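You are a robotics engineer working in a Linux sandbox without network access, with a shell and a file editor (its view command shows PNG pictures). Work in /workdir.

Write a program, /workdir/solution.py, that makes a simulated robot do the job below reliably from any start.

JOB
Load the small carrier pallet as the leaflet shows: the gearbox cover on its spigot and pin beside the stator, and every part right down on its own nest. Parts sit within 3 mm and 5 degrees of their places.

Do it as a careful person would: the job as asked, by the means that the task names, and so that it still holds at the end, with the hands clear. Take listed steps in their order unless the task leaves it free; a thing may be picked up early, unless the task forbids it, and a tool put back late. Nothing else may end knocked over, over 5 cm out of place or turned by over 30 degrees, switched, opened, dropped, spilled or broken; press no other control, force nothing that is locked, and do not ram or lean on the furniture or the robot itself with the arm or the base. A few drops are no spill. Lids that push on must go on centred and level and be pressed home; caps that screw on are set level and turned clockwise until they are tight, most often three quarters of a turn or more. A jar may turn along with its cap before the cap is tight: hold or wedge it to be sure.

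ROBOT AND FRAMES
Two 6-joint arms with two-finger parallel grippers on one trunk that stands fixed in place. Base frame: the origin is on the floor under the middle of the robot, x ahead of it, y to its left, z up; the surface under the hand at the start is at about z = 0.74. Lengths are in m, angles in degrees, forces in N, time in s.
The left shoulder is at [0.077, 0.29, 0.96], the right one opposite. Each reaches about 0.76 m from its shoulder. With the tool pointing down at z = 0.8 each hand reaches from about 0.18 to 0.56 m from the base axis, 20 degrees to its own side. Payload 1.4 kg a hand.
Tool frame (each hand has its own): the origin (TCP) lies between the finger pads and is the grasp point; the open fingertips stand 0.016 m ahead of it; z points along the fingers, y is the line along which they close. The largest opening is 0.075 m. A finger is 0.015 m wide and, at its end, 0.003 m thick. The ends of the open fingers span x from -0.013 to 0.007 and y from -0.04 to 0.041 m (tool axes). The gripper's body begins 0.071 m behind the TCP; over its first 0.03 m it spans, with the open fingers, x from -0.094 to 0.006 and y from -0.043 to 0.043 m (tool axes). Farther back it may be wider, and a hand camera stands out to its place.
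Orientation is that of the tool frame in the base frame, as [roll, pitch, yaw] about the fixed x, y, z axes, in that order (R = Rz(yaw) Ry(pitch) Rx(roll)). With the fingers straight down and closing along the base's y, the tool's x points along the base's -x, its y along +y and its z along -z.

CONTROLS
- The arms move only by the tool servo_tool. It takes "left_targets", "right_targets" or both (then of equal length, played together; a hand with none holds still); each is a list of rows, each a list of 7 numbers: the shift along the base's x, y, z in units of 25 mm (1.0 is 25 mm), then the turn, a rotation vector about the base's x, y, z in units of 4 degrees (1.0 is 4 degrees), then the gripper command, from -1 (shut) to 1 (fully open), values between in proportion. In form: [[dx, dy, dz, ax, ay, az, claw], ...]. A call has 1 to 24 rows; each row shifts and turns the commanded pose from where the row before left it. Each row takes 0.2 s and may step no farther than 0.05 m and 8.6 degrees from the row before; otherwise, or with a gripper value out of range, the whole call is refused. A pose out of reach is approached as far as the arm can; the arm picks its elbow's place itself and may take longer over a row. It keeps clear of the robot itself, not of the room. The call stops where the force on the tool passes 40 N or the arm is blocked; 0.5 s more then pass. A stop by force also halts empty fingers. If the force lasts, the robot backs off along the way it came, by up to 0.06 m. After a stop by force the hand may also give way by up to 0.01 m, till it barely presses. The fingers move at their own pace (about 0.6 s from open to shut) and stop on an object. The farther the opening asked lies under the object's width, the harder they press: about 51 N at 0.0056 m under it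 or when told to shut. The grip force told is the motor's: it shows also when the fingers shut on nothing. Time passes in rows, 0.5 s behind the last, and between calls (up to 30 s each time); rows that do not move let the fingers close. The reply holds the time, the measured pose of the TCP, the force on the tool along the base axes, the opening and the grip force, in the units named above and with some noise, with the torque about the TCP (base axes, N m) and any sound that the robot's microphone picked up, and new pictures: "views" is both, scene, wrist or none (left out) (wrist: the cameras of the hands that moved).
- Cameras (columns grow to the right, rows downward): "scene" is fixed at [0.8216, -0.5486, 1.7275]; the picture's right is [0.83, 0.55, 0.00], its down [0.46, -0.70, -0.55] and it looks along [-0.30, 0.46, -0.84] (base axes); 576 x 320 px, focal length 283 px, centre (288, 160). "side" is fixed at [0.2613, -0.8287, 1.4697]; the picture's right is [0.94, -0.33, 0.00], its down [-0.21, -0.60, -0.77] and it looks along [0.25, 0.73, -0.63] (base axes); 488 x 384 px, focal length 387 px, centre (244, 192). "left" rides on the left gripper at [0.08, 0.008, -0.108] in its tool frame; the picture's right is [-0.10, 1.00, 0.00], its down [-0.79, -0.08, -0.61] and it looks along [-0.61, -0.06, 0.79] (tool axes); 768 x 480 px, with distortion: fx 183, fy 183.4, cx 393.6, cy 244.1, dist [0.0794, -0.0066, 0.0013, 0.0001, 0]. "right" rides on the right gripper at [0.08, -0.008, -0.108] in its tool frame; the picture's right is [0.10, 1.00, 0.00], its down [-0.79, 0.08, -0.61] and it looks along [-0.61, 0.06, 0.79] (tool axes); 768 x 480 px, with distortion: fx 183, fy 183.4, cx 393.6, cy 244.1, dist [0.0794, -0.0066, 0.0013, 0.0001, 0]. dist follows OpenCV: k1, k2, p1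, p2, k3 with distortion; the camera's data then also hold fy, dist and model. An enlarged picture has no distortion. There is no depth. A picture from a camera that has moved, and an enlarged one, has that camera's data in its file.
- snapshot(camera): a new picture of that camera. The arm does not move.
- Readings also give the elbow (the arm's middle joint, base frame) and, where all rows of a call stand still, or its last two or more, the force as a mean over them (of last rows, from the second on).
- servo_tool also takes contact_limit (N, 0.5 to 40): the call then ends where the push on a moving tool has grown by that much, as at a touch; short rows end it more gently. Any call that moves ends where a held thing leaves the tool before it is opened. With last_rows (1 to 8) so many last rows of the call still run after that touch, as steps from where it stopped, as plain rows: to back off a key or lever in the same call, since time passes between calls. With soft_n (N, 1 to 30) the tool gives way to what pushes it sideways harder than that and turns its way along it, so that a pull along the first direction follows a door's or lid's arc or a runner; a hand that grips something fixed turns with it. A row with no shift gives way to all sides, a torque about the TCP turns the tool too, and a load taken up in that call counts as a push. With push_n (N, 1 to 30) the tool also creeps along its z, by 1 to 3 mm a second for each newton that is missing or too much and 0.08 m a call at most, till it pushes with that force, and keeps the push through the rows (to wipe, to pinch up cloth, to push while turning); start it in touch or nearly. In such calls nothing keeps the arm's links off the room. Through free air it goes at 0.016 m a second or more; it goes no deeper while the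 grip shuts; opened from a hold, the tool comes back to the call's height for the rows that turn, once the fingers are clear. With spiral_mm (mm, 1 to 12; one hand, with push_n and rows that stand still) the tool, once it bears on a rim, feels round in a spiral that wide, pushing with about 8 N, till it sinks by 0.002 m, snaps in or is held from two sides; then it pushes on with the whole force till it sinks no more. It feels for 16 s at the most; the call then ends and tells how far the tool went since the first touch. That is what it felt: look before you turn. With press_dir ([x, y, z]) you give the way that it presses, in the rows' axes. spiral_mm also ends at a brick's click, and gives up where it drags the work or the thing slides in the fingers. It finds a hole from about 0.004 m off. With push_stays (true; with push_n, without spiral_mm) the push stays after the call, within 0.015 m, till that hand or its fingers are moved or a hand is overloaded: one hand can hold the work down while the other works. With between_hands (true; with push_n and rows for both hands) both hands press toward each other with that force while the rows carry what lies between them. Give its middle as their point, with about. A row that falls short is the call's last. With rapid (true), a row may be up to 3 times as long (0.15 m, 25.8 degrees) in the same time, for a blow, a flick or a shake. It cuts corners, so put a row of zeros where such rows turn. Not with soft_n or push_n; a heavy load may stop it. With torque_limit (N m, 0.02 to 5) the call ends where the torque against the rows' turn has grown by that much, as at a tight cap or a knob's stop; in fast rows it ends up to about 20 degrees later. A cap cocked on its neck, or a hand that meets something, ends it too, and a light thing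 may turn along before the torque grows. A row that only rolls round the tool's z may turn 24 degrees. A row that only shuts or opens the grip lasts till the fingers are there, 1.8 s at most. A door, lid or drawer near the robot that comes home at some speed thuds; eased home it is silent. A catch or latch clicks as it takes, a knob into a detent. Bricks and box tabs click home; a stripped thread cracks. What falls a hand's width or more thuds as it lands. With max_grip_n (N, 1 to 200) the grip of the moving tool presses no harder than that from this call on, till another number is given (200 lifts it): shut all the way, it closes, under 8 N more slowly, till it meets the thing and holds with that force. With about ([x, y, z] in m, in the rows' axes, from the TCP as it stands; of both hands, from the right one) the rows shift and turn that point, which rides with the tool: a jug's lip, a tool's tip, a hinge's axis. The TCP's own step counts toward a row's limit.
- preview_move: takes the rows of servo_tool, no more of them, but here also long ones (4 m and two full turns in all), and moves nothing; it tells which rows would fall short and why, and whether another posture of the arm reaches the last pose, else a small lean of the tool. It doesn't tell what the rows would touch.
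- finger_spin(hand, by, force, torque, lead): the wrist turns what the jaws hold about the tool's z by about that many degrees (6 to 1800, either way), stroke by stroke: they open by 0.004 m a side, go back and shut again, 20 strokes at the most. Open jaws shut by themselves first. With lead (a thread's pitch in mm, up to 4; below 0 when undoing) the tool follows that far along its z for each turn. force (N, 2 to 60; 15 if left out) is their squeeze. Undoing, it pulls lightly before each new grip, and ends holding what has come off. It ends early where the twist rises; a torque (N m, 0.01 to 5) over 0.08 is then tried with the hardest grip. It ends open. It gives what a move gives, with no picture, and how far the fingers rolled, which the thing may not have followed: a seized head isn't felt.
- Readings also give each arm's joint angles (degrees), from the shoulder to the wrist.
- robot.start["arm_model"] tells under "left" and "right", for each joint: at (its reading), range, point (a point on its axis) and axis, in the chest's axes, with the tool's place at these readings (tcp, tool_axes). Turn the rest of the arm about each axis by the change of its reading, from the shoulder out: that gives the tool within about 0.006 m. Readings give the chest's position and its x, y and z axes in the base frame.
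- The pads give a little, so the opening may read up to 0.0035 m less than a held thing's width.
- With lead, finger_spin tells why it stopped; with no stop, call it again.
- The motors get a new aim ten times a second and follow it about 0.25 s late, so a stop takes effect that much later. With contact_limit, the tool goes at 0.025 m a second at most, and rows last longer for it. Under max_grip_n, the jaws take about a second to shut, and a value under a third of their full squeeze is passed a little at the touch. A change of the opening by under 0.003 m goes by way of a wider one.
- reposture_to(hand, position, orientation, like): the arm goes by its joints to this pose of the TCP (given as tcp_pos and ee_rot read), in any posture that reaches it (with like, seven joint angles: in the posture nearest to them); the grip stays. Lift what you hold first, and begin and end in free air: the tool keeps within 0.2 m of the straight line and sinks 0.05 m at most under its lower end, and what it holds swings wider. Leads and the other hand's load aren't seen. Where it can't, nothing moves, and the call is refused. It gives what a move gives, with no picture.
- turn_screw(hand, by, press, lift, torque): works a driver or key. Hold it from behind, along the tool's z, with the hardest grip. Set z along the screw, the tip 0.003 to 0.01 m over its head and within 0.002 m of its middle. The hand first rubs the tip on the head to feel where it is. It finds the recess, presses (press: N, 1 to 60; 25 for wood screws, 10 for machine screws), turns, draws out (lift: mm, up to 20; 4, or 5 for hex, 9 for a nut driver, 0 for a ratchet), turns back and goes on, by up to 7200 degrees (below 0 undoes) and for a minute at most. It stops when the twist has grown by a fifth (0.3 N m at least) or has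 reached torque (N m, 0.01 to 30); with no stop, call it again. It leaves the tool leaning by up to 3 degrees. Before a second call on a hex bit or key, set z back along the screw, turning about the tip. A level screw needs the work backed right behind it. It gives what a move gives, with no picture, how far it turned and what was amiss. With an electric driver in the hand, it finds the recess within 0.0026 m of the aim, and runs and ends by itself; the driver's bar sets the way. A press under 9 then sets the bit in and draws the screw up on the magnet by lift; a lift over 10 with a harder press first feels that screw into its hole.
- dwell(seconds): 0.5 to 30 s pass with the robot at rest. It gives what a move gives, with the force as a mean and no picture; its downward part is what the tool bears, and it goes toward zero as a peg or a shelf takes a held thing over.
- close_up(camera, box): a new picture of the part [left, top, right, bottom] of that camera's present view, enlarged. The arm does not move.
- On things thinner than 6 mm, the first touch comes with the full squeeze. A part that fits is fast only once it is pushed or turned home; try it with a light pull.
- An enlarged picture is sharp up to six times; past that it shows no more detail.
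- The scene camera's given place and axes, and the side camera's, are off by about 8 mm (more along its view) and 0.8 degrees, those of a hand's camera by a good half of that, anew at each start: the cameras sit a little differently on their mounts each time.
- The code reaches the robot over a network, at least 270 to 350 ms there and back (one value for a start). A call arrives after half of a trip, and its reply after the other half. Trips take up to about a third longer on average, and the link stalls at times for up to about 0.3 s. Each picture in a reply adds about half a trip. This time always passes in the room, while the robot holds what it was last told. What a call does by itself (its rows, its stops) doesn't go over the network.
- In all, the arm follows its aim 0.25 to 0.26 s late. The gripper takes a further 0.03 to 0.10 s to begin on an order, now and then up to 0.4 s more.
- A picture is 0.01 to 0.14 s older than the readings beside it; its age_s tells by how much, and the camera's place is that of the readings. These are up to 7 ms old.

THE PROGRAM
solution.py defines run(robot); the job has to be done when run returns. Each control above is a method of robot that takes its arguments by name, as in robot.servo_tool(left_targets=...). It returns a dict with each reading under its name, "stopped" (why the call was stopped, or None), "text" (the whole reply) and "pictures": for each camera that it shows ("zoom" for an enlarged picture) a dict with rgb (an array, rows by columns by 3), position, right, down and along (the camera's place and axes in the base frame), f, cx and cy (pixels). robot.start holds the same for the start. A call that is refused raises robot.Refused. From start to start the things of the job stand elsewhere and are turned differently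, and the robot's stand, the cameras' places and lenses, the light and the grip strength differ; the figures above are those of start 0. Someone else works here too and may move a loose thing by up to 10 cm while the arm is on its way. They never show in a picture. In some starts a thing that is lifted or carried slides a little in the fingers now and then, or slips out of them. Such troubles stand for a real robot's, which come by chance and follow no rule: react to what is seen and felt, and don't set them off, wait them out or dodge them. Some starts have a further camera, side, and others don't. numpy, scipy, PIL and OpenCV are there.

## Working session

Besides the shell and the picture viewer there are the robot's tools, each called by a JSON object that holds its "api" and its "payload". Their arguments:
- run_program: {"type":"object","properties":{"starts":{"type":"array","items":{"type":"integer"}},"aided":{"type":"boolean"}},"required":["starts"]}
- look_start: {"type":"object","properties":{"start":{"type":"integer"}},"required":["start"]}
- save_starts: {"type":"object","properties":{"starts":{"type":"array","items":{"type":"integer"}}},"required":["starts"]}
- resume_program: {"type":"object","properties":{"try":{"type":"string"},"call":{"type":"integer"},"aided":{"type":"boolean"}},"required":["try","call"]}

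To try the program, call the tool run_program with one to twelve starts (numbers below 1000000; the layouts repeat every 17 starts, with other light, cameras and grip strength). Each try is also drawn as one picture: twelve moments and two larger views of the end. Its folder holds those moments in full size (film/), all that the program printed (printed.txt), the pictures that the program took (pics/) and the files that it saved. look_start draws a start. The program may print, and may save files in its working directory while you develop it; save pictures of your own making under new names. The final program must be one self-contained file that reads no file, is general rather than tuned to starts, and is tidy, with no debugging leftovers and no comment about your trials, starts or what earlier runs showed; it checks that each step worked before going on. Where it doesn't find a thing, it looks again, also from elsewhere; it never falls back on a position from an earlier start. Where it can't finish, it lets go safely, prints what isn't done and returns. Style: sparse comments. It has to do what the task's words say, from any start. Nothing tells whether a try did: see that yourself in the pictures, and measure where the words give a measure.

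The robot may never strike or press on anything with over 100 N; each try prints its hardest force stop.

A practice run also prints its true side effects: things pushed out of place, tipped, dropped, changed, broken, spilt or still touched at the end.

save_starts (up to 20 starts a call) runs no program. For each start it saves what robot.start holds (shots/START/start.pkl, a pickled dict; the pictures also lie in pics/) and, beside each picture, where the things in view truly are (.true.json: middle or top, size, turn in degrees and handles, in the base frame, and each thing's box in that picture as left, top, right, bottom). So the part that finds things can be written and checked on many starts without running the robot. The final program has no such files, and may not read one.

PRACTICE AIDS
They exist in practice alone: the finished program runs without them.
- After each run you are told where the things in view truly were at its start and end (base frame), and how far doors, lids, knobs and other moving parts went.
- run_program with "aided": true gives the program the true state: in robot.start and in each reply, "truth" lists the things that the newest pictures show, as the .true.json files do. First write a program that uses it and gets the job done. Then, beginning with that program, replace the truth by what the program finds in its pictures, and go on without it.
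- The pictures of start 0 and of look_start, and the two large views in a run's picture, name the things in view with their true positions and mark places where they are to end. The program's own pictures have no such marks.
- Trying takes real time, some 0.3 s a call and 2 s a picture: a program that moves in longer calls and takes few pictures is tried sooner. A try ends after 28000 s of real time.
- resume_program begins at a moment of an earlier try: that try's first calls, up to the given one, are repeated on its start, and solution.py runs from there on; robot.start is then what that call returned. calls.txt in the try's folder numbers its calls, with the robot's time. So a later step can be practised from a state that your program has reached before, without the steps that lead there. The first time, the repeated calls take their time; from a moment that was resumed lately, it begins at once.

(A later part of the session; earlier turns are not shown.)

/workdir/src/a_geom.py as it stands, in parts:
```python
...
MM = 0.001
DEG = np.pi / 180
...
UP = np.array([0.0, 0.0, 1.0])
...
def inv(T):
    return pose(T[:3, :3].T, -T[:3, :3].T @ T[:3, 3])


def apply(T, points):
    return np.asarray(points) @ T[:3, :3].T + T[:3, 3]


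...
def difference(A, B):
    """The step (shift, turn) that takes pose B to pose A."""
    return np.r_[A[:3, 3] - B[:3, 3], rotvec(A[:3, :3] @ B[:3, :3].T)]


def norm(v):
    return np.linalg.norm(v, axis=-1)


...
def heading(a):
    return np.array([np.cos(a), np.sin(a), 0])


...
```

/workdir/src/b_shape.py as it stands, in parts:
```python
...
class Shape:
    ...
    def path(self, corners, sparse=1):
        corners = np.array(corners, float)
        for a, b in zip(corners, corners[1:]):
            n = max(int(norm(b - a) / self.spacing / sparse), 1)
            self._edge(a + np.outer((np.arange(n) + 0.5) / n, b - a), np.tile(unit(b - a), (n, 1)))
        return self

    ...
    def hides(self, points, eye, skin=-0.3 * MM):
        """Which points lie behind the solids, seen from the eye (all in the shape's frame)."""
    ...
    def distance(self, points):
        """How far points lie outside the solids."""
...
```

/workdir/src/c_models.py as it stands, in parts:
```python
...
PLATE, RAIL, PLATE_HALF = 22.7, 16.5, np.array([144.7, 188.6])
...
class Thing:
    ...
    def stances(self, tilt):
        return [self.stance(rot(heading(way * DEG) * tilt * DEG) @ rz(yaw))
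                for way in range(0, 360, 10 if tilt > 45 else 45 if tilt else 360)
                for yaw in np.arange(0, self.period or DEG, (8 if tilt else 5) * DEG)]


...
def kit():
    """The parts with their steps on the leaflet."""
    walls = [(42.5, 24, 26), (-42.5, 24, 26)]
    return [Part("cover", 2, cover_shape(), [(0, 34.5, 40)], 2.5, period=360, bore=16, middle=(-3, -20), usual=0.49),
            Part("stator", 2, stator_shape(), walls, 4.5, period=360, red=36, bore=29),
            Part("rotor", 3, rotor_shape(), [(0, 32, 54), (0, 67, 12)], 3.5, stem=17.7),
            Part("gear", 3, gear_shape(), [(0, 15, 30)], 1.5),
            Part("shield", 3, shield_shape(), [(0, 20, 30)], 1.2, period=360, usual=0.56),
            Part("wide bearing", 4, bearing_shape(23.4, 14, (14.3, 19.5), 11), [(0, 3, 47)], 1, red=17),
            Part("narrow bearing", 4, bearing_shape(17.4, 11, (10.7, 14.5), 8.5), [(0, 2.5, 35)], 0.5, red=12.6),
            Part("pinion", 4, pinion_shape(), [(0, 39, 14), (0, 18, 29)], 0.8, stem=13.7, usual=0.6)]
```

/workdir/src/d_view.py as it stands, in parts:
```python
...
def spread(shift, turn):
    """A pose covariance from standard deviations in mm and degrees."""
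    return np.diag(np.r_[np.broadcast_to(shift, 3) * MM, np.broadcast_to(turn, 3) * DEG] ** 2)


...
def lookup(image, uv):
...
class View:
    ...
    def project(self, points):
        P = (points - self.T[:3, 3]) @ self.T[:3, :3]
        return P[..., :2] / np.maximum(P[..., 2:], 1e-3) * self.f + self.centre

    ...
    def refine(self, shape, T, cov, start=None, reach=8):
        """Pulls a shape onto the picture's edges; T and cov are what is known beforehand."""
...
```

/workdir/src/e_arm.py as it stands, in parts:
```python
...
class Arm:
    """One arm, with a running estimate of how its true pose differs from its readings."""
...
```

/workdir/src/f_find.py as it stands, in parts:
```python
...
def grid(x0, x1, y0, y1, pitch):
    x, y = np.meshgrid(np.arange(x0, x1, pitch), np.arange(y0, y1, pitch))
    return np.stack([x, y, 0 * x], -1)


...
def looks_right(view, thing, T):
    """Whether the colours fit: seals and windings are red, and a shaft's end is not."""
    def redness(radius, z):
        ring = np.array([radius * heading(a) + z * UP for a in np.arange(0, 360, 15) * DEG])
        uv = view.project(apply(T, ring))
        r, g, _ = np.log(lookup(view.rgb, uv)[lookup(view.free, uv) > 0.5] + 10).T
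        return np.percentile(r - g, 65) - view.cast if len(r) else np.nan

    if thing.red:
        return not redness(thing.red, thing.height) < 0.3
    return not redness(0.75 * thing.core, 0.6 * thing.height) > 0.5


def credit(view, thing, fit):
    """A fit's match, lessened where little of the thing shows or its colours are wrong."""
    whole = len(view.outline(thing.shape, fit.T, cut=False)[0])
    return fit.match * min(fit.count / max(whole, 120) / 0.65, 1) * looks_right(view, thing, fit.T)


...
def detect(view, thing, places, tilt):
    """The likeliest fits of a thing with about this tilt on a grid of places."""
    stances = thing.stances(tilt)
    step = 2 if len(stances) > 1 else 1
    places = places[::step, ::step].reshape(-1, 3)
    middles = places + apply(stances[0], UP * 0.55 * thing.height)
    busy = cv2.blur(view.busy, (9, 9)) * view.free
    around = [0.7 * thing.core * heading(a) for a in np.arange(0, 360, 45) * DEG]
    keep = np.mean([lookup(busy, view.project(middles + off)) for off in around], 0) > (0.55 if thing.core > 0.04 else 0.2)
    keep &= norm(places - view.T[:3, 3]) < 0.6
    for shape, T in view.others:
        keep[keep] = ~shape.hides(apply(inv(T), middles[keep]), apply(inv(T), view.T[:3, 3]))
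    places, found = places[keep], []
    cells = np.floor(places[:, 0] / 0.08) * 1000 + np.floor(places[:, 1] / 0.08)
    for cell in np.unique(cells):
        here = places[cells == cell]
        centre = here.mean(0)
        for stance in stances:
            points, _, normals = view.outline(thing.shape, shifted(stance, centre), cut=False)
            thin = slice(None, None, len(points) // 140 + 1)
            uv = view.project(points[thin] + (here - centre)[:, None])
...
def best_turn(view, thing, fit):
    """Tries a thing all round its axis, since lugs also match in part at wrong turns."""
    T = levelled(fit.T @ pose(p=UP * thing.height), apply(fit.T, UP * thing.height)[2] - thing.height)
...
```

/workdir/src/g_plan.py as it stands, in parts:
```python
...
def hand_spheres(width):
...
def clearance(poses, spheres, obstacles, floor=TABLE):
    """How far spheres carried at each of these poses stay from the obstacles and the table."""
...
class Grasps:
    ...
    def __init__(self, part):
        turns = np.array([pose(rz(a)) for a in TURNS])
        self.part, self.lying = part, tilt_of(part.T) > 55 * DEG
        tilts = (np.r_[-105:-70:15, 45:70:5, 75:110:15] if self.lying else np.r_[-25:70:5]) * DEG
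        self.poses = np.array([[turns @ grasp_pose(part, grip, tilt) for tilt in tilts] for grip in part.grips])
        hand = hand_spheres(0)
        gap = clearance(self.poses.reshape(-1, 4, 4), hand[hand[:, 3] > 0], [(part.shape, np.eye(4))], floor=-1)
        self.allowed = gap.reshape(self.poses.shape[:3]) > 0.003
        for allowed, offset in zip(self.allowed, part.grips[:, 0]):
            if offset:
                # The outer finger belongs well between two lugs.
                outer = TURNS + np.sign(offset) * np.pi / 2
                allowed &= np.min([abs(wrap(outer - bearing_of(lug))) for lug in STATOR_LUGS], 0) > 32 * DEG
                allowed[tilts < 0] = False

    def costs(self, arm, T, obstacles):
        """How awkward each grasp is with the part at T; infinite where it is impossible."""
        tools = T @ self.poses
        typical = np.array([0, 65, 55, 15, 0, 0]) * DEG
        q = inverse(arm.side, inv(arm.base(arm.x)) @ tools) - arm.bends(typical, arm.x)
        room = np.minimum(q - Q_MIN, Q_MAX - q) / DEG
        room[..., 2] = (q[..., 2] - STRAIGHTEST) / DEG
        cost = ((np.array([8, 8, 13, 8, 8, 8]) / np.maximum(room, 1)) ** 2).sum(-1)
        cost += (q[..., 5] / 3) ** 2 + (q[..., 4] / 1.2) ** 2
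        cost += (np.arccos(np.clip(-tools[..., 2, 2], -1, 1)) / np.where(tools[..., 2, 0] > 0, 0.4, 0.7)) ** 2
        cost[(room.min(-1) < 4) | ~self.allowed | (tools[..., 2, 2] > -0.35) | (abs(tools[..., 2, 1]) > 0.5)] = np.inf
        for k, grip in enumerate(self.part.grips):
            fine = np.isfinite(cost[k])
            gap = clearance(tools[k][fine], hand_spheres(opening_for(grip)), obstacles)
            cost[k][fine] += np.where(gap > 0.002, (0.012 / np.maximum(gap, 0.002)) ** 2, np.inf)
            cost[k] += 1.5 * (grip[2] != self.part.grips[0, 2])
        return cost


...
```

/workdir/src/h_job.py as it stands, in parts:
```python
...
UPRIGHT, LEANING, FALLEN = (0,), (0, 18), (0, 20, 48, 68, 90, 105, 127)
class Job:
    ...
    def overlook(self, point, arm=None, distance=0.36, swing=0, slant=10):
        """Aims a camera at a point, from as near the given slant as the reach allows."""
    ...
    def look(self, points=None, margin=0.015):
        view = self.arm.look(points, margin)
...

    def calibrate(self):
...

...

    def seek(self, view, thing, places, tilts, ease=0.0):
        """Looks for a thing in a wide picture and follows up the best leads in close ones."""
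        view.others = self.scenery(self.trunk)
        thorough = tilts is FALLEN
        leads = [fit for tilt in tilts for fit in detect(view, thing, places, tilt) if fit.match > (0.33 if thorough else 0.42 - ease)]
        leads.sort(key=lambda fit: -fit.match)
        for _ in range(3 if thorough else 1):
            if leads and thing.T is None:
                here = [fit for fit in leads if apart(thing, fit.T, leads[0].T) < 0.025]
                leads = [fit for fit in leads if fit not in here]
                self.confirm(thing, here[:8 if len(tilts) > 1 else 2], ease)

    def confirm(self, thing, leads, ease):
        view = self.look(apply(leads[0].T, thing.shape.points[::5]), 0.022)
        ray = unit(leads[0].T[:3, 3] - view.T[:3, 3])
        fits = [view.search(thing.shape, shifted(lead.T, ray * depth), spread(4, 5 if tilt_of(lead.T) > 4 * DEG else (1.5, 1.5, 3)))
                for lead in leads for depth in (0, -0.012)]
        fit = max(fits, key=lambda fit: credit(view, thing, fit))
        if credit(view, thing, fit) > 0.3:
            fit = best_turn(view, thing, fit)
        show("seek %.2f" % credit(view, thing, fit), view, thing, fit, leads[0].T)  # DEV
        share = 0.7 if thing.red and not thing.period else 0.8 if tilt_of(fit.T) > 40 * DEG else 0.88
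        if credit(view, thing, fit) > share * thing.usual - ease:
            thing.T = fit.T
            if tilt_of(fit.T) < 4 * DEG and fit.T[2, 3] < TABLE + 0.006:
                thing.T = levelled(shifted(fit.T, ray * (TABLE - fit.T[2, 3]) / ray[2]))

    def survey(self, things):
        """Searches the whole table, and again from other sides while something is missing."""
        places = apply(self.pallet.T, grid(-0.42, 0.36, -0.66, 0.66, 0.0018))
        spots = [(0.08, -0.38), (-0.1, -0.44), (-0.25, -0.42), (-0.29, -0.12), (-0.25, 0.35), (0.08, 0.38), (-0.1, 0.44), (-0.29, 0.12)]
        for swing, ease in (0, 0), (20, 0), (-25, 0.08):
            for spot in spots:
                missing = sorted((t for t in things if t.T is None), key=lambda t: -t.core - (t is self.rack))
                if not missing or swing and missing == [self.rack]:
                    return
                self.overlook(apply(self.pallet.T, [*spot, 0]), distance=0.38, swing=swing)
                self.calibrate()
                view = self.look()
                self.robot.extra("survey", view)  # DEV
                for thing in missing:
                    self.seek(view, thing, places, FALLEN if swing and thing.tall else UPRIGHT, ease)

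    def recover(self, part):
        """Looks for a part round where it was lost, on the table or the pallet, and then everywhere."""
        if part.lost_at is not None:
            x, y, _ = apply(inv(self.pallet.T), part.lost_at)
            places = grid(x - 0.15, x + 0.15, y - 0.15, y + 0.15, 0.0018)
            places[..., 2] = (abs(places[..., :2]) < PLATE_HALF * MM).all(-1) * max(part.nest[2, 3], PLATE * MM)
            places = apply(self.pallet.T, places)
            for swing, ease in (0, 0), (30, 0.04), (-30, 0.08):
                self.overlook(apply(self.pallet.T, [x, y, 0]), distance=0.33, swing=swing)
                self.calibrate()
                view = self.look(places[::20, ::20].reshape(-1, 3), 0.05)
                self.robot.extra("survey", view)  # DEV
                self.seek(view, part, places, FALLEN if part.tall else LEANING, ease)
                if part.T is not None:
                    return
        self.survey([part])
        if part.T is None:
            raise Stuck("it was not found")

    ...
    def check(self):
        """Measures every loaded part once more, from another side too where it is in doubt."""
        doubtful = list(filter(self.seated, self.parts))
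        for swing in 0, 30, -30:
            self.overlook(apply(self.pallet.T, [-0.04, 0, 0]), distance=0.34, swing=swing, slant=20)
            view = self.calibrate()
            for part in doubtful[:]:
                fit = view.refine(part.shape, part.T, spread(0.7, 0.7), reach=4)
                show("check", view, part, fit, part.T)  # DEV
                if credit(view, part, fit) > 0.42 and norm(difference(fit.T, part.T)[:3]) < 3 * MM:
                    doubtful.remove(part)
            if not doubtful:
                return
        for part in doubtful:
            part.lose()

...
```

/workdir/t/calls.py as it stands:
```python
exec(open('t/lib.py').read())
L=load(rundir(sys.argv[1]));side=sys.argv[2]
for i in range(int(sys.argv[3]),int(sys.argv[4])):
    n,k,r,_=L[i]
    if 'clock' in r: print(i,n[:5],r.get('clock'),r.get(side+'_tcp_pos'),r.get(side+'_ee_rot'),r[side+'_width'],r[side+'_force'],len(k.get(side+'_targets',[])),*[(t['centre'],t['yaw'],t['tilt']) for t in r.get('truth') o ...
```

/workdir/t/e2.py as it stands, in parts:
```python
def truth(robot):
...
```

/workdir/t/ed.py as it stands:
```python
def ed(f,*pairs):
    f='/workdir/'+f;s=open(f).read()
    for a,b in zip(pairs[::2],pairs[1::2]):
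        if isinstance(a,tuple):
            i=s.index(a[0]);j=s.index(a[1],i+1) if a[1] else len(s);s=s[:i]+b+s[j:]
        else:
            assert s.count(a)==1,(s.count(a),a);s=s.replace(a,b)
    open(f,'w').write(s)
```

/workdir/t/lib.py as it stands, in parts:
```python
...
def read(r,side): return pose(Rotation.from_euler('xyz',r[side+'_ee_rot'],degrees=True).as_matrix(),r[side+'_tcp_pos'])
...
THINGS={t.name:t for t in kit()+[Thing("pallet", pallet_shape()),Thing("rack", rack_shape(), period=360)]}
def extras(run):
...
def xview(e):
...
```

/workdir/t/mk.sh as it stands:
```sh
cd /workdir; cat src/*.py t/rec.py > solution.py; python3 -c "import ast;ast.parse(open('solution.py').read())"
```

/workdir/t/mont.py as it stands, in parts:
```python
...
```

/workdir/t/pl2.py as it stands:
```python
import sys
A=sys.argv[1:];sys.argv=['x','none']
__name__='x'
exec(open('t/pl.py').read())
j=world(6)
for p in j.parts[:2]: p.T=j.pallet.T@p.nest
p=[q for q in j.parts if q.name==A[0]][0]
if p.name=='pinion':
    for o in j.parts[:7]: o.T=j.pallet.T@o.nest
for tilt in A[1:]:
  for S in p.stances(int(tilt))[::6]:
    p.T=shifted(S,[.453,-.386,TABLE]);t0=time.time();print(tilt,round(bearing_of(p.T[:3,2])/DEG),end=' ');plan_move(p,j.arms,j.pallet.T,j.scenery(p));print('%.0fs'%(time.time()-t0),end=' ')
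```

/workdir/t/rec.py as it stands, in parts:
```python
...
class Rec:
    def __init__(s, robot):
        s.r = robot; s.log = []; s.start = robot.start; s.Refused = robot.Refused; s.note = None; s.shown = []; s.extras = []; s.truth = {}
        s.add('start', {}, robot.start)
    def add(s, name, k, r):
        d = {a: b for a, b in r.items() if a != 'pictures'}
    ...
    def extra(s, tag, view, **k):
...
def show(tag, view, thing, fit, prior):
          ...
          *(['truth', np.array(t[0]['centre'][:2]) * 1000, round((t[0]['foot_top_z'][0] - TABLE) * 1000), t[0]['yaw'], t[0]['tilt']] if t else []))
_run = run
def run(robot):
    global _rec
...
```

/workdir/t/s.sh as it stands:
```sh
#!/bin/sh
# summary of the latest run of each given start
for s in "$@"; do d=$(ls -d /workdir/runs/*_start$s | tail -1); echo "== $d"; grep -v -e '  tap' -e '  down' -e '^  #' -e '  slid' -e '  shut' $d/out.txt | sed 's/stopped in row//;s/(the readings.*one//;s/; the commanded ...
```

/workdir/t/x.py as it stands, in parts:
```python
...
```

```bash
cd /workdir; cat > t/an27.py <<'E'
exec(open('t/lib.py').read())
import collections
out=collections.defaultdict(list)
for run in sorted(glob.glob('runs/02*'))+sorted(glob.glob('runs/01[89]*')):
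    for e in extras(run[5:]):
        if e['tag'][:4] in('seek','chec') and e['match']>.5:
            v=xview(e);p=THINGS[e['name']];T=e['T']
            def redness(radius, z):
                ring = np.array([radius * heading(a) + z * UP for a in np.arange(0, 360, 15) * DEG])
                uv = v.project(apply(T, ring))
                r, g, _ = np.log(lookup(v.rgb, uv)[lookup(v.free, uv) > 0.5] + 10).T
                return np.percentile(r - g, 65) - v.cast if len(r) else np.nan
            out[p.name,e['tag'][:4]].append((redness(p.red,p.height) if p.red else redness(.75*p.core,.6*p.height),v.cast))
for k in sorted(out): print(k,len(out[k]),np.nanpercentile(out[k],[0,10,50,90,100],axis=0).T.round(2).ravel())
E
python3 t/an27.py
```

```text
('cover', 'chec') 32 [ 0.04  0.04  0.06  0.08  0.08 -0.19 -0.15 -0.12 -0.08 -0.06]
('cover', 'seek') 24 [ 0.11  0.12  0.14  0.17  0.18 -0.28 -0.25 -0.21 -0.18 -0.17]
('gear', 'chec') 34 [ 0.05  0.07  0.08  0.1   0.1  -0.19 -0.15 -0.12 -0.08 -0.06]
('gear', 'seek') 23 [ 0.12  0.16  0.18  0.19  0.21 -0.23 -0.21 -0.16 -0.13 -0.13]
('narrow bearing', 'chec') 28 [ 0.69  0.72  0.79  0.84  0.86 -0.21 -0.18 -0.13 -0.08 -0.06]
('narrow bearing', 'seek') 29 [ 0.58  0.64  0.76  0.83  0.89 -0.23 -0.2  -0.16 -0.05 -0.02]
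('pinion', 'chec') 25 [ 0.08  0.1   0.11  0.13  0.15 -0.19 -0.16 -0.12 -0.07 -0.06]
('pinion', 'seek') 25 [-0.23 -0.01  0.16  0.19  0.35 -0.21 -0.21 -0.17 -0.13 -0.09]
('rack', 'seek') 19 [-0.16 -0.01  0.21  0.22  0.23 -0.22 -0.22 -0.17 -0.1  -0.05]
('rotor', 'chec') 33 [ 0.09  0.1   0.12  0.13  0.14 -0.19 -0.15 -0.12 -0.07 -0.06]
('rotor', 'seek') 39 [ 0.06  0.09  0.12  0.19  0.21 -0.24 -0.2  -0.15 -0.13 -0.11]
('shield', 'chec') 37 [ 0.04  0.06  0.09  0.1   0.11 -0.19 -0.15 -0.12 -0.08 -0.06]
('shield', 'seek') 24 [ 0.1   0.13  0.15  0.18  0.19 -0.24 -0.24 -0.18 -0.17 -0.15]
('stator', 'chec') 36 [ 0.26  0.3   0.35  0.38  0.39 -0.19 -0.15 -0.12 -0.08 -0.06]
('stator', 'seek') 39 [ 0.29  0.32  0.45  0.49  0.5  -0.26 -0.24 -0.2  -0.13 -0.13]
('wide bearing', 'chec') 34 [ 0.68  0.76  0.81  0.83  0.84 -0.19 -0.15 -0.12 -0.08 -0.06]
('wide bearing', 'seek') 23 [ 0.59  0.64  0.78  0.87  0.88 -0.23 -0.21 -0.17 -0.13 -0.11]
```

```bash
cd /workdir; python3 - <<'E'
import sys; sys.path.insert(0,'t')
from ed import ed
ed('src/c_models.py',"period=360, red=36, bore=29","period=360, bore=29")
ed('src/f_find.py',
"seals and windings are red, and a shaft's end is not.","a bearing's seal is red, and the other small parts are not.",
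"< 0.3\n    return not redness(0.75","< 0.38\n    return thing.core > 0.04 or not redness(0.75")
ed('src/h_job.py',"0.7 if thing.red and not thing.period else","0.7 if thing.red else",
("                fit = view.refine(part.shape, part.T, spread(0.7, 0.7), reach=4)","                    doubtful.remove"),
'''                fit = best_turn(view, part, view.refine(part.shape, part.T, spread(0.7, 0.7), reach=4))
                show("check", view, part, fit, part.T)  # DEV
                shift, turn = norm(difference(fit.T, part.T).reshape(2, 3))
                if credit(view, part, fit) > 0.42 and shift < 3 * MM and turn < 5 * DEG:
''')
E
sh t/mk.sh
```

```text
(no output)
```

{"api": "resume_program", "payload": {"try": "021_start12", "call": 408, "aided": true}}

```text
start 12: the program crashed; ended at 742 s after 0 calls; force stops 0; side effects: none; picture: runs/022_start12/film.png
truly, at the start (base frame, m): small gearbox cover middle [0.766, 0.403, 0.763], turned -13.0 degrees; small wound stator middle [0.647, -0.331, 0.762], turned -16.0 degrees; small end shield middle [0.501, 0.391, 0.756], turned 59.0 degrees; small drive gear middle [0.317, -0.12, 0.753], turned 159.0 degrees; pinion shaft middle [0.443, -0.344, 0.77], turned 83.0 degrees; finished rotor middle [0.548, -0.18, 0.782], turned -91.0 degrees; wide sealed bearing middle [0.469, -0.42, 0.747], turned -128.0 degrees; narrow sealed bearing middle [0.388, -0.457, 0.745], turned -121.0 degrees; small carrier pallet middle [0.57, 0.05, 0.766], turned -90.0 degrees
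truly, at the end (base frame, m): small gearbox cover middle [0.64, 0.133, 0.801], turned -90.0 degrees; small wound stator middle [0.64, -0.054, 0.789], turned -89.0 degrees; small end shield middle [0.496, 0.168, 0.79], turned -90.0 degrees; small drive gear middle [0.518, 0.058, 0.783], turned -170.0 degrees; pinion shaft middle [0.469, -0.325, 0.756], turned 126.0 degrees; finished rotor middle [0.486, -0.02, 0.806], turned -125.0 degrees; wide sealed bearing middle [0.52, -0.098, 0.777], turned -84.0 degrees; narrow sealed bearing middle [0.456, -0.098, 0.775], turned -75.0 degrees; small carrier pallet middle [0.57, 0.05, 0.766], turned -90.0 degrees; pallet leaflet middle [0.857, 0.037, 0.873], turned -86.0 degrees
zeros(6)
                        ~~~~~~~~~~~~~~~~~~~~~~~^^^^^^
KeyError: 'left'

Traceback (most recent call last):
  File "solution.py", line 1582, in run
    _run(_rec)
    ~~~~^^^^^^
  File "solution.py", line 1537, in run
    job = Job(robot)
  File "solution.py", line 1114, in __init__
    self.arms = [Arm(robot, side) for side in ("left", "right")]
                 ~~~^^^^^^^^^^^^^
  File "solution.py", line 644, in __init__
    self.lens, self.q = robot.start["pictures"][side], np.zeros(6)
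                        ~~~~~~~~~~~~~~~~~~~~~~~^^^^^^
KeyError: 'left'
```

{"api": "resume_program", "payload": {"try": "020_start7", "call": 181, "aided": true}}

```text
start 7: the program crashed; ended at 366 s after 0 calls; force stops 0; side effects: none; picture: runs/023_start7/film.png
truly, at the start (base frame, m): small gearbox cover middle [0.617, 0.323, 0.763], turned -84.0 degrees; small wound stator middle [0.634, -0.513, 0.762], turned 13.0 degrees; small end shield middle [0.398, 0.247, 0.756], turned 145.0 degrees; small drive gear middle [0.458, -0.358, 0.753], turned 77.0 degrees; pinion shaft middle [0.426, -0.273, 0.77], turned -85.0 degrees; finished rotor middle [0.411, -0.515, 0.782], turned 125.0 degrees; wide sealed bearing middle [0.373, -0.186, 0.747], turned -178.0 degrees; narrow sealed bearing middle [0.377, -0.36, 0.745], turned -45.0 degrees; small carrier pallet middle [0.57, -0.05, 0.766], turned -90.0 degrees
truly, at the end (base frame, m): small gearbox cover middle [0.64, 0.033, 0.801], turned -90.0 degrees; small wound stator middle [0.64, -0.155, 0.789], turned -89.0 degrees; small end shield middle [0.398, 0.247, 0.756], turned 145.0 degrees; small drive gear middle [0.458, -0.358, 0.753], turned 77.0 degrees; pinion shaft middle [0.426, -0.273, 0.77], turned -85.0 degrees; finished rotor middle [0.432, -0.462, 0.77], turned 179.0 degrees; wide sealed bearing middle [0.373, -0.186, 0.747], turned -178.0 degrees; narrow sealed bearing middle [0.377, -0.36, 0.745], turned -45.0 degrees
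zeros(6)
                        ~~~~~~~~~~~~~~~~~~~~~~~^^^^^^
KeyError: 'left'

Traceback (most recent call last):
  File "solution.py", line 1582, in run
    _run(_rec)
    ~~~~^^^^^^
  File "solution.py", line 1537, in run
    job = Job(robot)
  File "solution.py", line 1114, in __init__
    self.arms = [Arm(robot, side) for side in ("left", "right")]
                 ~~~^^^^^^^^^^^^^
  File "solution.py", line 644, in __init__
    self.lens, self.q = robot.start["pictures"][side], np.zeros(6)
                        ~~~~~~~~~~~~~~~~~~~~~~~^^^^^^
KeyError: 'left'
```

```bash
cd /workdir; rm -rf runs/022_start12/log.pkl; python3 - <<'E'
import sys; sys.path.insert(0,'t')
from ed import ed
ed('t/rec.py',"        s.add('start', {}, robot.start)\n","""        s.resumed = 'scene' not in robot.start.get('pictures', {})
        if s.resumed:
            s.start = dict(robot.dwell(seconds=0.5))
            s.start['pictures'] = {c: robot.snapshot(camera=c)['pictures'][c] for c in ('left', 'right', 'scene')}
            s.start['truth'] = robot.dwell(seconds=0.5)['truth']
        s.add('start', {}, s.start)
""",
"_run = run\n","""_fp = Job.find_pallet
def _find_pallet(job):
    _fp(job)
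    if _rec.resumed:
        for part in job.parts:
            t = [t for n, t in _rec.truth.items() if all(w in n.split() for w in part.name.split())][0]
            if norm(apply(job.pallet.T @ part.nest, part.middle) - t['centre']) < 0.025: part.T = job.pallet.T @ part.nest
Job.find_pallet = _find_pallet
_ai = Arm.__init__
def _arm_init(arm, robot, side):
    _ai(arm, robot, side); arm.adrift = robot.resumed
Arm.__init__ = _arm_init
_run = run
""")
E
sh t/mk.sh
```

```text
(no output)
```

{"api": "resume_program", "payload": {"try": "021_start12", "call": 408, "aided": true}}

```text
start 12: the program ran to its end; ended at 799 s after 25 calls; force stops 0; side effects: none; picture: runs/024_start12/film.png
truly, at the start (base frame, m): small gearbox cover middle [0.766, 0.403, 0.763], turned -13.0 degrees; small wound stator middle [0.647, -0.331, 0.762], turned -16.0 degrees; small end shield middle [0.501, 0.391, 0.756], turned 59.0 degrees; small drive gear middle [0.317, -0.12, 0.753], turned 159.0 degrees; pinion shaft middle [0.443, -0.344, 0.77], turned 83.0 degrees; finished rotor middle [0.548, -0.18, 0.782], turned -91.0 degrees; wide sealed bearing middle [0.469, -0.42, 0.747], turned -128.0 degrees; narrow sealed bearing middle [0.388, -0.457, 0.745], turned -121.0 degrees; small carrier pallet middle [0.57, 0.05, 0.766], turned -90.0 degrees
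truly, at the end (base frame, m): small gearbox cover middle [0.64, 0.133, 0.801], turned -90.0 degrees; small wound stator middle [0.64, -0.054, 0.789], turned -89.0 degrees; small end shield middle [0.496, 0.168, 0.79], turned -90.0 degrees; small drive gear middle [0.518, 0.058, 0.783], turned -170.0 degrees; pinion shaft middle [0.469, -0.325, 0.756], turned 126.0 degrees; finished rotor middle [0.486, -0.02, 0.806], turned -125.0 degrees; wide sealed bearing middle [0.52, -0.098, 0.777], turned -84.0 degrees; narrow sealed bearing middle [0.456, -0.098, 0.775], turned -75.0 degrees
 nest: cover, stator, rotor, gear, shield, wide bearing, narrow bearing, pinion
```

{"api": "resume_program", "payload": {"try": "020_start7", "call": 181, "aided": true}}

```text
start 7: the program ran to its end; ended at 1971 s after 686 calls; force stops 0; side effects: none; picture: runs/025_start7/film.png
truly, at the start (base frame, m): small gearbox cover middle [0.617, 0.323, 0.763], turned -84.0 degrees; small wound stator middle [0.634, -0.513, 0.762], turned 13.0 degrees; small end shield middle [0.398, 0.247, 0.756], turned 145.0 degrees; small drive gear middle [0.458, -0.358, 0.753], turned 77.0 degrees; pinion shaft middle [0.426, -0.273, 0.77], turned -85.0 degrees; finished rotor middle [0.411, -0.515, 0.782], turned 125.0 degrees; wide sealed bearing middle [0.373, -0.186, 0.747], turned -178.0 degrees; narrow sealed bearing middle [0.377, -0.36, 0.745], turned -45.0 degrees; small carrier pallet middle [0.57, -0.05, 0.766], turned -90.0 degrees
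truly, at the end (base frame, m): small gearbox cover middle [0.64, 0.033, 0.801], turned -90.0 degrees; small wound stator middle [0.64, -0.155, 0.789], turned -89.0 degrees; small end shield middle [0.496, 0.068, 0.79], turned -90.0 degrees; small drive gear middle [0.518, -0.042, 0.783], turned 115.0 degrees; pinion shaft middle [0.454, -0.042, 0.794], turned -56.0 degrees; finished rotor middle [0.486, -0.12, 0.806], turned -107.0 degrees; wide sealed bearing middle [0.52, -0.198, 0.777], turned 179.0 degrees; narrow sealed bearing middle [0.456, -0.198, 0.775], turned -18.0 degrees
0.1 -0.2  0.   0.1 -0. ] truth [ 456. -198.] 30 -18.0 0
Not on its nest: stator
```

```bash
cd /workdir; N=40 t/s.sh 12 7; grep -h seek runs/02[45]*/out.txt | cut -c1-120 | head -40
```

```text
== /workdir/runs/024_start12
Stopped: the pallet was not found
Not on its nest: cover, stator, rotor, gear, shield, wide bearing, narrow bearing, pinion
cpu 6
== /workdir/runs/025_start7
stator: it was not found
plan rotor 13.4/2.6 here 1.1 right tilt 105 [0 54.] [-284 -198 27 39.]
plan rotor 4.8/2.0 here 0.5 right tilt 60 [0 54.] [-83 -70 24 140.]
plan gear 1.4/1.2 here 0.3 right tilt 20 [0 30.] [-51 8 30 40.]
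  settle 9 [1 -0.2 1.1 0 -0.1 0.1]
plan shield 1.2/0.9 here 0.2 left tilt 0 [0 30.] [-75 118 34 0.]
plan wide bearing 2.4/2.4 here 0.9 right tilt 10 [0 47.] [-49 -148 30 0.]
plan narrow bearing 2.4/2.4 here 0.9 right tilt 5 [0 35.] [-113 -148 30 30.]
plan pinion 0.9/0.8 here 0.4 right tilt 10 [0 14.] [-115 8 24 45.]
stator: it was not found
stator: it was not found
Not on its nest: stator
cpu 433
  #34 seek 0.81 rack m0.81 n344 [1.2 0.2 -0.7 0.5 -1.6 0.3]
  #35 seek 0.82 gear m0.82 n219 [-0.6 -0.4 2. -0.2 0.2 -0. ] truth [458. -358.] 0 77.0 0
  #36 seek 0.68 pinion m0.68 n175 [-0.5 -0.4 0.9 -0. 0.3 8.5] truth [426. -273.] 0 -85.0 0
  #40 seek 0.86 wide bearing m0.86 n278 [-0.7 -1.3 2. -0.3 0.2 0. ] truth [373. -186.] 0 -178.0 0
  #41 seek 0.84 narrow bearing m0.84 n202 [-1.3 -0.8 4.7 -0.1 -0.2 -0. ] truth [377. -360.] 0 -45.0 0
  #45 seek 0.37 rotor m0.37 n144 [0.8 -1.1 -0.9 -0.6 0.3 0. ] truth [432. -462.] -25 179.0 127
  #51 seek 0.68 shield m0.68 n372 [0.4 -0.1 -0.8 0.1 0.7 -0.1] truth [398. 247.] 0 145.0 0
  #52 seek 0.24 rotor m0.24 n194 [-5.2 2. 10.1 0.7 1.3 -0. ] truth [432. -462.] -25 179.0 127
  #62 seek 0.26 rotor m0.26 n152 [2.7 -0.3 -0.1 -0.3 -2.5 -0. ] truth [432. -462.] -25 179.0 127
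  #68 seek 0.33 rotor m0.33 n140 [46.2 64. -46.7 -142.3 82.6 -48.7] truth [432. -462.] -25 179.0 127
  #69 seek 0.34 rotor m0.34 n134 [3.2 6.9 -4.1 12.9 -3.5 -13.4] truth [432. -462.] -25 179.0 127
  #70 seek 0.26 rotor m0.26 n199 [12. -9.8 -14.9 -34.5 -35.2 51.1] truth [432. -462.] -25 179.0 127
  #74 seek 0.34 rotor m0.34 n120 [48. 21.4 -51.7 -93.6 152. 6.4] truth [432. -462.] -25 179.0 127
  #75 seek 0.34 rotor m0.34 n141 [-9.1 -8.3 6.3 -0.5 -1.5 -1.9] truth [432. -462.] -25 179.0 127
  #76 seek 0.42 rotor m0.42 n184 [-0.7 -0.3 0.7 0.2 0.1 -0.4] truth [432. -462.] -25 179.0 127
  #80 seek 0.66 rotor m0.66 n216 [-0.8 -0.2 0.4 -4.9 -12.5 -8.8] truth [432. -462.] -25 179.0 127
```

```bash
cd /workdir; python3 - <<'E'
import sys; sys.path.insert(0,'t')
from ed import ed
ed('t/rec.py',"_ai = Arm.__init__\n","""_al = Arm.learn
def _learn(arm, *a, **k):
    if arm.robot.resumed and 'least' in k: k['least'] = 0.25
    return _al(arm, *a, **k)
Arm.learn = _learn
_ai = Arm.__init__
""","< 0.025: part.T","< 0.045: part.T")
ed('src/h_job.py',
('        """Looks for a part round where it was lost',"        self.survey([part])"),
'''        """Looks for a part round where it was lost, then round its nest, and then all over the table."""
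        nest = apply(self.pallet.T, part.nest[:3, 3])
        looks = [] if part.lost_at is None else [(part.lost_at, 0, 0), (part.lost_at, 30, 0.03), (part.lost_at, -30, 0.06)]
        for middle, swing, ease in looks + [(nest, 0, 0)]:
            x, y, _ = apply(inv(self.pallet.T), middle)
            places = grid(x - 0.15, x + 0.15, y - 0.15, y + 0.15, 0.0018)
            places[..., 2] = (abs(places[..., :2]) < PLATE_HALF * MM).all(-1) * max(part.nest[2, 3], PLATE * MM)
            places = apply(self.pallet.T, places)
            self.overlook(apply(self.pallet.T, [x, y, 0]), distance=0.33, swing=swing)
            self.calibrate()
            view = self.look(places[::20, ::20].reshape(-1, 3), 0.03)
            self.robot.extra("survey", view)  # DEV
            self.seek(view, part, places, FALLEN if part.tall else LEANING, ease)
            if part.T is not None:
                return
''',"(-25, 0.08)","(-25, 0.06)")
E
sh t/mk.sh
```

```text
(no output)
```

{"api": "resume_program", "payload": {"try": "021_start12", "call": 408, "aided": true}}

```text
start 12: the program ran to its end; ended at 1091 s after 156 calls; force stops 0; side effects: none; picture: runs/026_start12/film.png
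truly, at the start (base frame, m): small gearbox cover middle [0.766, 0.403, 0.763], turned -13.0 degrees; small wound stator middle [0.647, -0.331, 0.762], turned -16.0 degrees; small end shield middle [0.501, 0.391, 0.756], turned 59.0 degrees; small drive gear middle [0.317, -0.12, 0.753], turned 159.0 degrees; pinion shaft middle [0.443, -0.344, 0.77], turned 83.0 degrees; finished rotor middle [0.548, -0.18, 0.782], turned -91.0 degrees; wide sealed bearing middle [0.469, -0.42, 0.747], turned -128.0 degrees; narrow sealed bearing middle [0.388, -0.457, 0.745], turned -121.0 degrees; small carrier pallet middle [0.57, 0.05, 0.766], turned -90.0 degrees
truly, at the end (base frame, m): small gearbox cover middle [0.64, 0.133, 0.801], turned -90.0 degrees; small wound stator middle [0.64, -0.054, 0.789], turned -89.0 degrees; small end shield middle [0.496, 0.168, 0.79], turned -90.0 degrees; small drive gear middle [0.518, 0.058, 0.783], turned -170.0 degrees; pinion shaft middle [0.454, 0.058, 0.794], turned -116.0 degrees; finished rotor middle [0.486, -0.02, 0.806], turned -125.0 degrees; wide sealed bearing middle [0.52, -0.098, 0.777], turned -84.0 degrees; narrow sealed bearing middle [0.456, -0.098, 0.775], turned -75.0 degrees
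2 -0.1  0.2  0.1 -0.1 -0.4] truth [454.  58.] 24 -116.0 0
The pallet is loaded.
```

```bash
cd /workdir; N=40 t/s.sh 12; grep -h pinion runs/026*/out.txt | cut -c1-160 | head -40
```

```text
== /workdir/runs/026_start12
plan pinion 12.6/2.0 here 0.5 right tilt 90 [0 14.] [-164 -270 14 64.]
pinion: the fingers did not close on it
plan pinion 12.7/2.1 here 0.6 right tilt 90 [0 14.] [-164 -270 14 64.]
plan pinion 4.9/2.3 here 0.7 right tilt 65 [0 14.] [-115 8 24 -170.]
The pallet is loaded.
cpu 69
  #60 seek 0.36 pinion m0.36 n186 [-10.1 -9. 11.8 1.6 6.9 12.2] truth [469. -325.] -6 126.0 90
  #61 seek 0.29 pinion m0.29 n178 [2.7 -5.5 7.8 -0.9 8.5 6.8] truth [469. -325.] -6 126.0 90
  #62 seek 0.37 pinion m0.37 n186 [-15.7 29.5 -34.3 75.8 55.3 59.6] truth [469. -325.] -6 126.0 90
  #66 seek 0.34 pinion m0.34 n175 [63.9 -13.2 14.9 -12.1 -95. -26.9] truth [469. -325.] -6 126.0 90
  #67 seek 0.64 pinion m0.64 n214 [-1.6 -0. 1.7 -1.5 0.8 1.5] truth [469. -325.] -6 126.0 90
plan pinion 12.6/2.0 here 0.5 right tilt 90 [0. 14.] [-164. -270. 14. 64.] [0. 46. 88. 43. 2. -39.] [13. 32. 115. 29. 0. -87.]
  #69 sight pinion m0.59 n212 [2.2 -2.4 -2.4 0.2 -0.4 -0.3] truth [469. -325.] -6 126.0 90
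  #72 sight pinion m0.62 n207 [0.3 1.6 -0.5 0.2 -0.3 0.2] truth [469. -325.] -6 126.0 90
pinion: the fingers did not close on it
plan pinion 12.7/2.1 here 0.6 right tilt 90 [0. 14.] [-164. -270. 14. 64.] [-1. 46. 89. 42. 1. -39.] [13. 32. 115. 28. 0. -87.]
  #80 sight pinion m0.58 n211 [0.6 -0.6 0.2 0.9 0.8 -0.6] truth [469. -325.] -6 126.0 90
  #83 sight pinion m0.61 n203 [-1.1 1.7 -0.3 1.3 1. 0.1] truth [469. -325.] -6 126.0 90
  #88 held w13.5 pinion m0.61 n62 [3.1 1.4 0.3 -0. -0.1 1. ] truth [477. -323.] 23 128.0 90
  #90 held w13.5 pinion m0.62 n68 [-0.1 0.8 -0.5 0.5 -0. 0. ] truth [408. -250.] 22 -169.0 92
  #95 held w13.5 pinion m0.58 n69 [0.1 0.1 0.1 -0. -0.2 -0. ] truth [410. -251.] 2 -171.0 91
  #104 sight pinion m0.57 n216 [0.3 0.8 -0.1 -0.4 -2.3 0.1] truth [410. -251.] -5 -173.0 90
plan pinion 4.9/2.3 here 0.7 right tilt 65 [0. 14.] [-115. 8. 24. -170.] [-13. 44. 103. 40. -23. 66.] [43. 37. 122. -48. 3. -1.]
  #107 sight pinion m0.57 n198 [-1.9 0.1 -1. 2. -3.1 0. ] truth [410. -251.] -5 -173.0 90
  #110 sight pinion m0.56 n192 [0.6 0.2 -0.4 -0.1 0.5 -0.1] truth [410. -251.] -5 -173.0 90
  #116 held w13.0 pinion m0.56 n147 [0.3 0. 0.7 -0.2 -0.4 0. ] truth [412. -252.] 23 -173.0 90
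  #120 held w13.0 pinion m0.55 n138 [0.2 -0.1 0.2 1.7 -2.4 0.3] truth [452. 57.] 71 -116.0 0
  #124 held w13.0 pinion m0.53 n138 [-0.1 -0.3 0.2 0.4 -0. -0.4] truth [454. 55.] 41 -116.0 3
  #145 sight pinion m0.55 n174 [-0.8 -0.1 -0.2 1.3 -0.6 0.4] truth [454. 58.] 24 -116.0 0
  #150 check pinion m0.67 n186 [-0.2 -0.1 0.2 0.1 -0.1 -0.4] truth [454. 58.] 24 -116.0 0
```

```bash
cd /workdir; grep -B5 'did not close' runs/026*/out.txt | cut -c1-140; python3 t/calls.py 12 right 73 80 pinion | cut -c1-170; python3 t/x.py 4 0.5 12:59r,60,61,62,65r,66,67,88
```

```text
  #72 sight pinion m0.62 n207 [0.3 1.6 -0.5 0.2 -0.3 0.2] truth [469. -325.] -6 126.0 90
  slid [-1. -0.3 -4.9 -0.1 0.4 0.2]
      tap [0. 0.7 0.1 -0.4 0. -0. ] [0. 0.8 0.4 -0.6 0. 0. ] [-0.1 0.4 0.7 0.8 0.5 0.6]
      tap [0. -0.2 -0.1 0. 0. -0. ] [0. -0.1 -0. -0. 0. -0. ] [-0.1 0.7 0.3 0.6 0.5 0.6]
  shut [0.9 -0.1 0.9 -0. 0. 0.2] 26.8
pinion: the fingers did not close on it
73 servo 923.2 [0.4585, -0.3346, 0.7708] [-177.4, 0.3, -141.5] 0.032 [-2.3, -0.6, 0.6] 12 ([0.469, -0.325, 0.756], 126.0, 90)
74 servo 924.5 [0.4563, -0.3344, 0.7643] [-177.7, -0.1, -141.5] 0.032 [-2.0, 0.0, -0.4] 2 ([0.47, -0.326, 0.755], 126.0, 90)
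75 servo 925.7 [0.4568, -0.3347, 0.765] [-177.6, 0.0, -141.5] 0.032 [2.4, -0.6, -1.1] 2 ([0.47, -0.326, 0.755], 126.0, 90)
76 servo 927.4 [0.4567, -0.3347, 0.765] [-177.6, 0.0, -141.5] 0.0268 [3.9, -0.4, -0.8] 3 ([0.469, -0.324, 0.756], 126.0, 90)
77 servo 929.0 [0.4567, -0.3347, 0.7651] [-177.6, 0.0, -141.5] 0.0317 [3.8, 0.2, -1.4] 3 ([0.469, -0.325, 0.756], 126.0, 90)
78 servo 934.1 [0.4601, -0.3348, 0.8591] [-177.5, 0.1, -141.5] 0.0317 [1.2, 0.0, -0.5] 20 ([0.469, -0.325, 0.755], 126.0, 90)
79 servo 948.5 [0.4582, -0.3349, 0.8337] [-177.5, 0.0, -141.4] 0.0317 [-0.9, -0.9, 0.0] 6 ([0.469, -0.325, 0.755], 126.0, 90)
```

View /workdir/t/a.png

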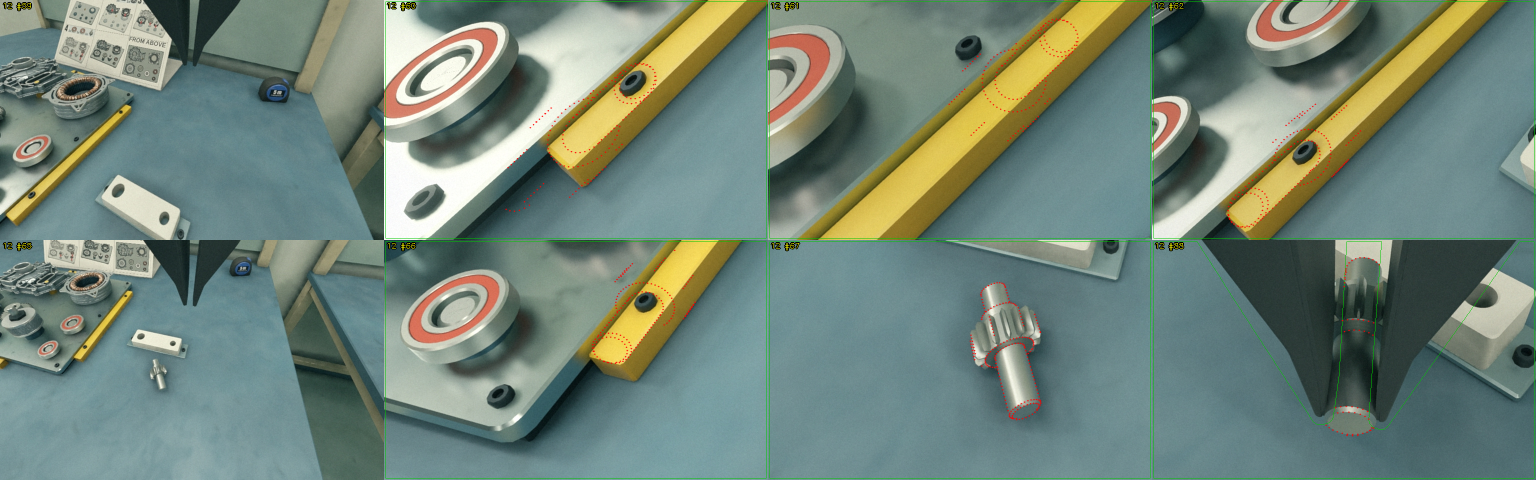

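```bash
cd /workdir; python3 t/pl.py "cover gear shield" 5 10 12 13 15 16 2>&1 | sed 's/\] \[[^]]*\] \[[^]]*\]$/]/' > t/o1.txt & 
sleep 3; python3 - <<'E'
import sys; sys.path.insert(0,'t')
from ed import ed
ed('src/f_find.py',
'''    middles = places + apply(stances[0], UP * 0.55 * thing.height)
''','''    places = places[np.isfinite(places[:, 2])]
    middles = places + apply(stances[0], UP * 0.5 * thing.height)
    tops = middles + UP * (0.5 * thing.height * abs(stances[0][2, 2]) + 0.002)
''',
'''        keep[keep] = ~shape.hides(apply(inv(T), middles[keep]), apply(inv(T), view.T[:3, 3]))
''','''        keep[keep] = ~shape.hides(apply(inv(T), tops[keep]), apply(inv(T), view.T[:3, 3]))
        if thing.tall:
            keep[keep] = shape.distance(apply(inv(T), middles[keep])) > 0.5 * thing.core
''')
ed('src/g_plan.py',
'''        for allowed, offset in zip(self.allowed, part.grips[:, 0]):
''','''        for allowed, poses, (offset, _, width) in zip(self.allowed, self.poses, part.grips):
''',
'''                allowed[tilts < 0] = False
''','''                allowed[tilts < 0] = False
            elif part.tall:
                allowed[clearance(poses[:, 0], hand_spheres(width + 2 * MM), [(part.shape, np.eye(4))], floor=-1) < 0] = False
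''')
ed('src/h_job.py',
"    def seek(self",'''    def places(self, x0, x1, y0, y1, on_plate):
        """A grid over the table, given in the pallet's frame, at another height where the pallet is."""
        places = grid(x0, x1, y0, y1, 0.0018)
        places[(abs(places[..., :2]) < PLATE_HALF * MM).all(-1), 2] = on_plate
        return apply(self.pallet.T, places)

    def seek(self''',
"places = apply(self.pallet.T, grid(-0.42, 0.36, -0.66, 0.66, 0.0018))","places = self.places(-0.42, 0.36, -0.66, 0.66, np.nan)",
("            places = grid(x - 0.15","            self.overlook(apply(self.pallet.T, [x, y, 0])"),
"            places = self.places(x - 0.15, x + 0.15, y - 0.15, y + 0.15, part.nest[2, 3])\n")
E
python3 t/pl2.py rotor 90 127 | sed 's/\] \[[^]]*\] \[[^]]*\]$/]/'; python3 t/pl2.py pinion 90 | sed 's/\] \[[^]]*\] \[[^]]*\]$/]/'; wait; grep cover t/o1.txt; sh t/mk.sh
```

```text
90 -90 plan rotor 4.9/2.0 here 0.5 right tilt 60 [ 0. 54.] [-83. -70.  24. 115.]
0s 90 -30 plan rotor 11.7/1.8 here 0.3 right tilt 90 [ 0. 54.] [-196. -381.   27.   60.]
6s 90 30 plan rotor 5.6/1.9 here 0.3 right tilt 65 [ 0. 54.] [-83. -70.  24.   5.]
0s 90 90 plan rotor 5.0/2.0 here 0.5 right tilt 60 [ 0. 54.] [-83. -70.  24. -65.]
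0s 90 150 plan rotor 11.9/1.9 here 0.3 right tilt 90 [ 0. 54.] [-100. -402.   27.  -60.]
6s 90 -150 plan rotor 12.0/1.9 here 0.3 right tilt 90 [ 0. 54.] [-100. -402.   27. -120.]
6s 127 -90 plan rotor 13.1/2.8 here 1.3 right tilt 105 [ 0. 54.] [-301.  -96.   27.  150.]
4s 127 -30 plan rotor 15.2/4.5 here 2.9 right tilt 105 [ 0. 54.] [-160. -318.   27.  -60.]
5s 127 30 plan rotor 13.4/3.3 here 1.7 right tilt 105 [ 0. 54.] [-196. -381.   27.   -0.]
5s 127 90 plan rotor 13.0/2.4 here 0.9 right tilt 105 [ 0. 54.] [-139. -324.   27.  150.]
4s 127 150 plan rotor 12.7/2.1 here 0.5 right tilt 105 [ 0. 54.] [-139. -324.   27.   90.]
4s 127 -150 plan rotor 12.8/2.2 here 0.6 right tilt 105 [ 0. 54.] [-139. -324.   27.   30.]
4s 90 -90 plan pinion 5.1/2.2 here 0.7 right tilt 65 [ 0. 14.] [-115.    8.   24.  125.]
0s 90 -30 plan pinion 12.2/2.1 here 0.6 right tilt 90 [ 0. 14.] [-246. -225.   14.    0.]
9s 90 30 plan pinion 6.7/2.1 here 0.6 right tilt 65 [ 0. 14.] [-115.    8.   24.   20.]
0s 90 90 plan pinion 5.2/2.4 here 0.9 right tilt 65 [ 0. 14.] [-115.    8.   24.  -55.]
0s 90 150 plan pinion 13.1/2.2 here 0.7 right tilt 75 [ 0. 14.] [ -85. -274.   14.   90.]
8s 90 -150 plan pinion 13.1/2.3 here 0.8 right tilt 75 [ 0. 14.] [ -85. -274.   14.   30.]
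8s 5 r694  plan cover 15.1/4.5 here 3.1 left tilt 60 [ 0. 40.] [ 69. 105.  38.   0.]
10 r703  plan cover 7.0/5.3 here 4.2 left tilt 60 [ 0. 40.] [ 69. 105.  38.   0.]
12 r693  plan cover 6.0/4.4 here 3.1 left tilt 55 [ 0. 40.] [ 69. 105.  38.   0.]
13 r707  plan cover 19.4/6.3 here 4.4 left tilt 60 [ 0. 40.] [ 20. 420.   0.  80.]
15 r712  plan cover 19.2/7.1 here 5.1 left tilt 60 [ 0. 40.] [ 20. 360.   0.  65.]
16 r704  plan cover 19.4/5.4 here 4.3 left tilt 60 [ 0. 40.] [-100.  480.    0.  -65.]
```

```bash
cd /workdir; python3 - <<'E'
import sys; sys.path.insert(0,'t')
from ed import ed
ed('src/g_plan.py',
"for allowed, poses, (offset, _, width) in zip(self.allowed, self.poses, part.grips):","for allowed, (offset, _, width) in zip(self.allowed, part.grips):",
("            elif part.tall:","    def costs"),
'''            elif width < part.core:
                # On a shaft, the fingers' broad sides must not reach back to the body.
                allowed[tilts > 70 * DEG] = False

''')
E
python3 t/pl2.py pinion 90 | sed 's/\] \[[^]]*\] \[[^]]*\]$/]/'; sh t/mk.sh
```

```text
90 -90 plan pinion 5.1/2.5 here 1.0 right tilt 65 [ 0. 14.] [-115.    8.   24.  125.]
0s 90 -30 plan pinion 15.2/3.6 here 2.0 right tilt 90 [ 0. 29.] [-246. -225.   14.    0.]
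8s 90 30 plan pinion 6.7/3.6 here 2.1 right tilt 65 [ 0. 14.] [-115.    8.   24.   20.]
0s 90 90 plan pinion 5.2/2.2 here 0.7 right tilt 65 [ 0. 14.] [-115.    8.   24.  -55.]
0s 90 150 plan pinion 12.6/2.1 here 0.5 right tilt 90 [ 0. 14.] [-145. -274.   14.   90.]
9s 90 -150 plan pinion 12.6/2.1 here 0.6 right tilt 90 [ 0. 14.] [ -85. -274.   14.   30.]
9s 
```

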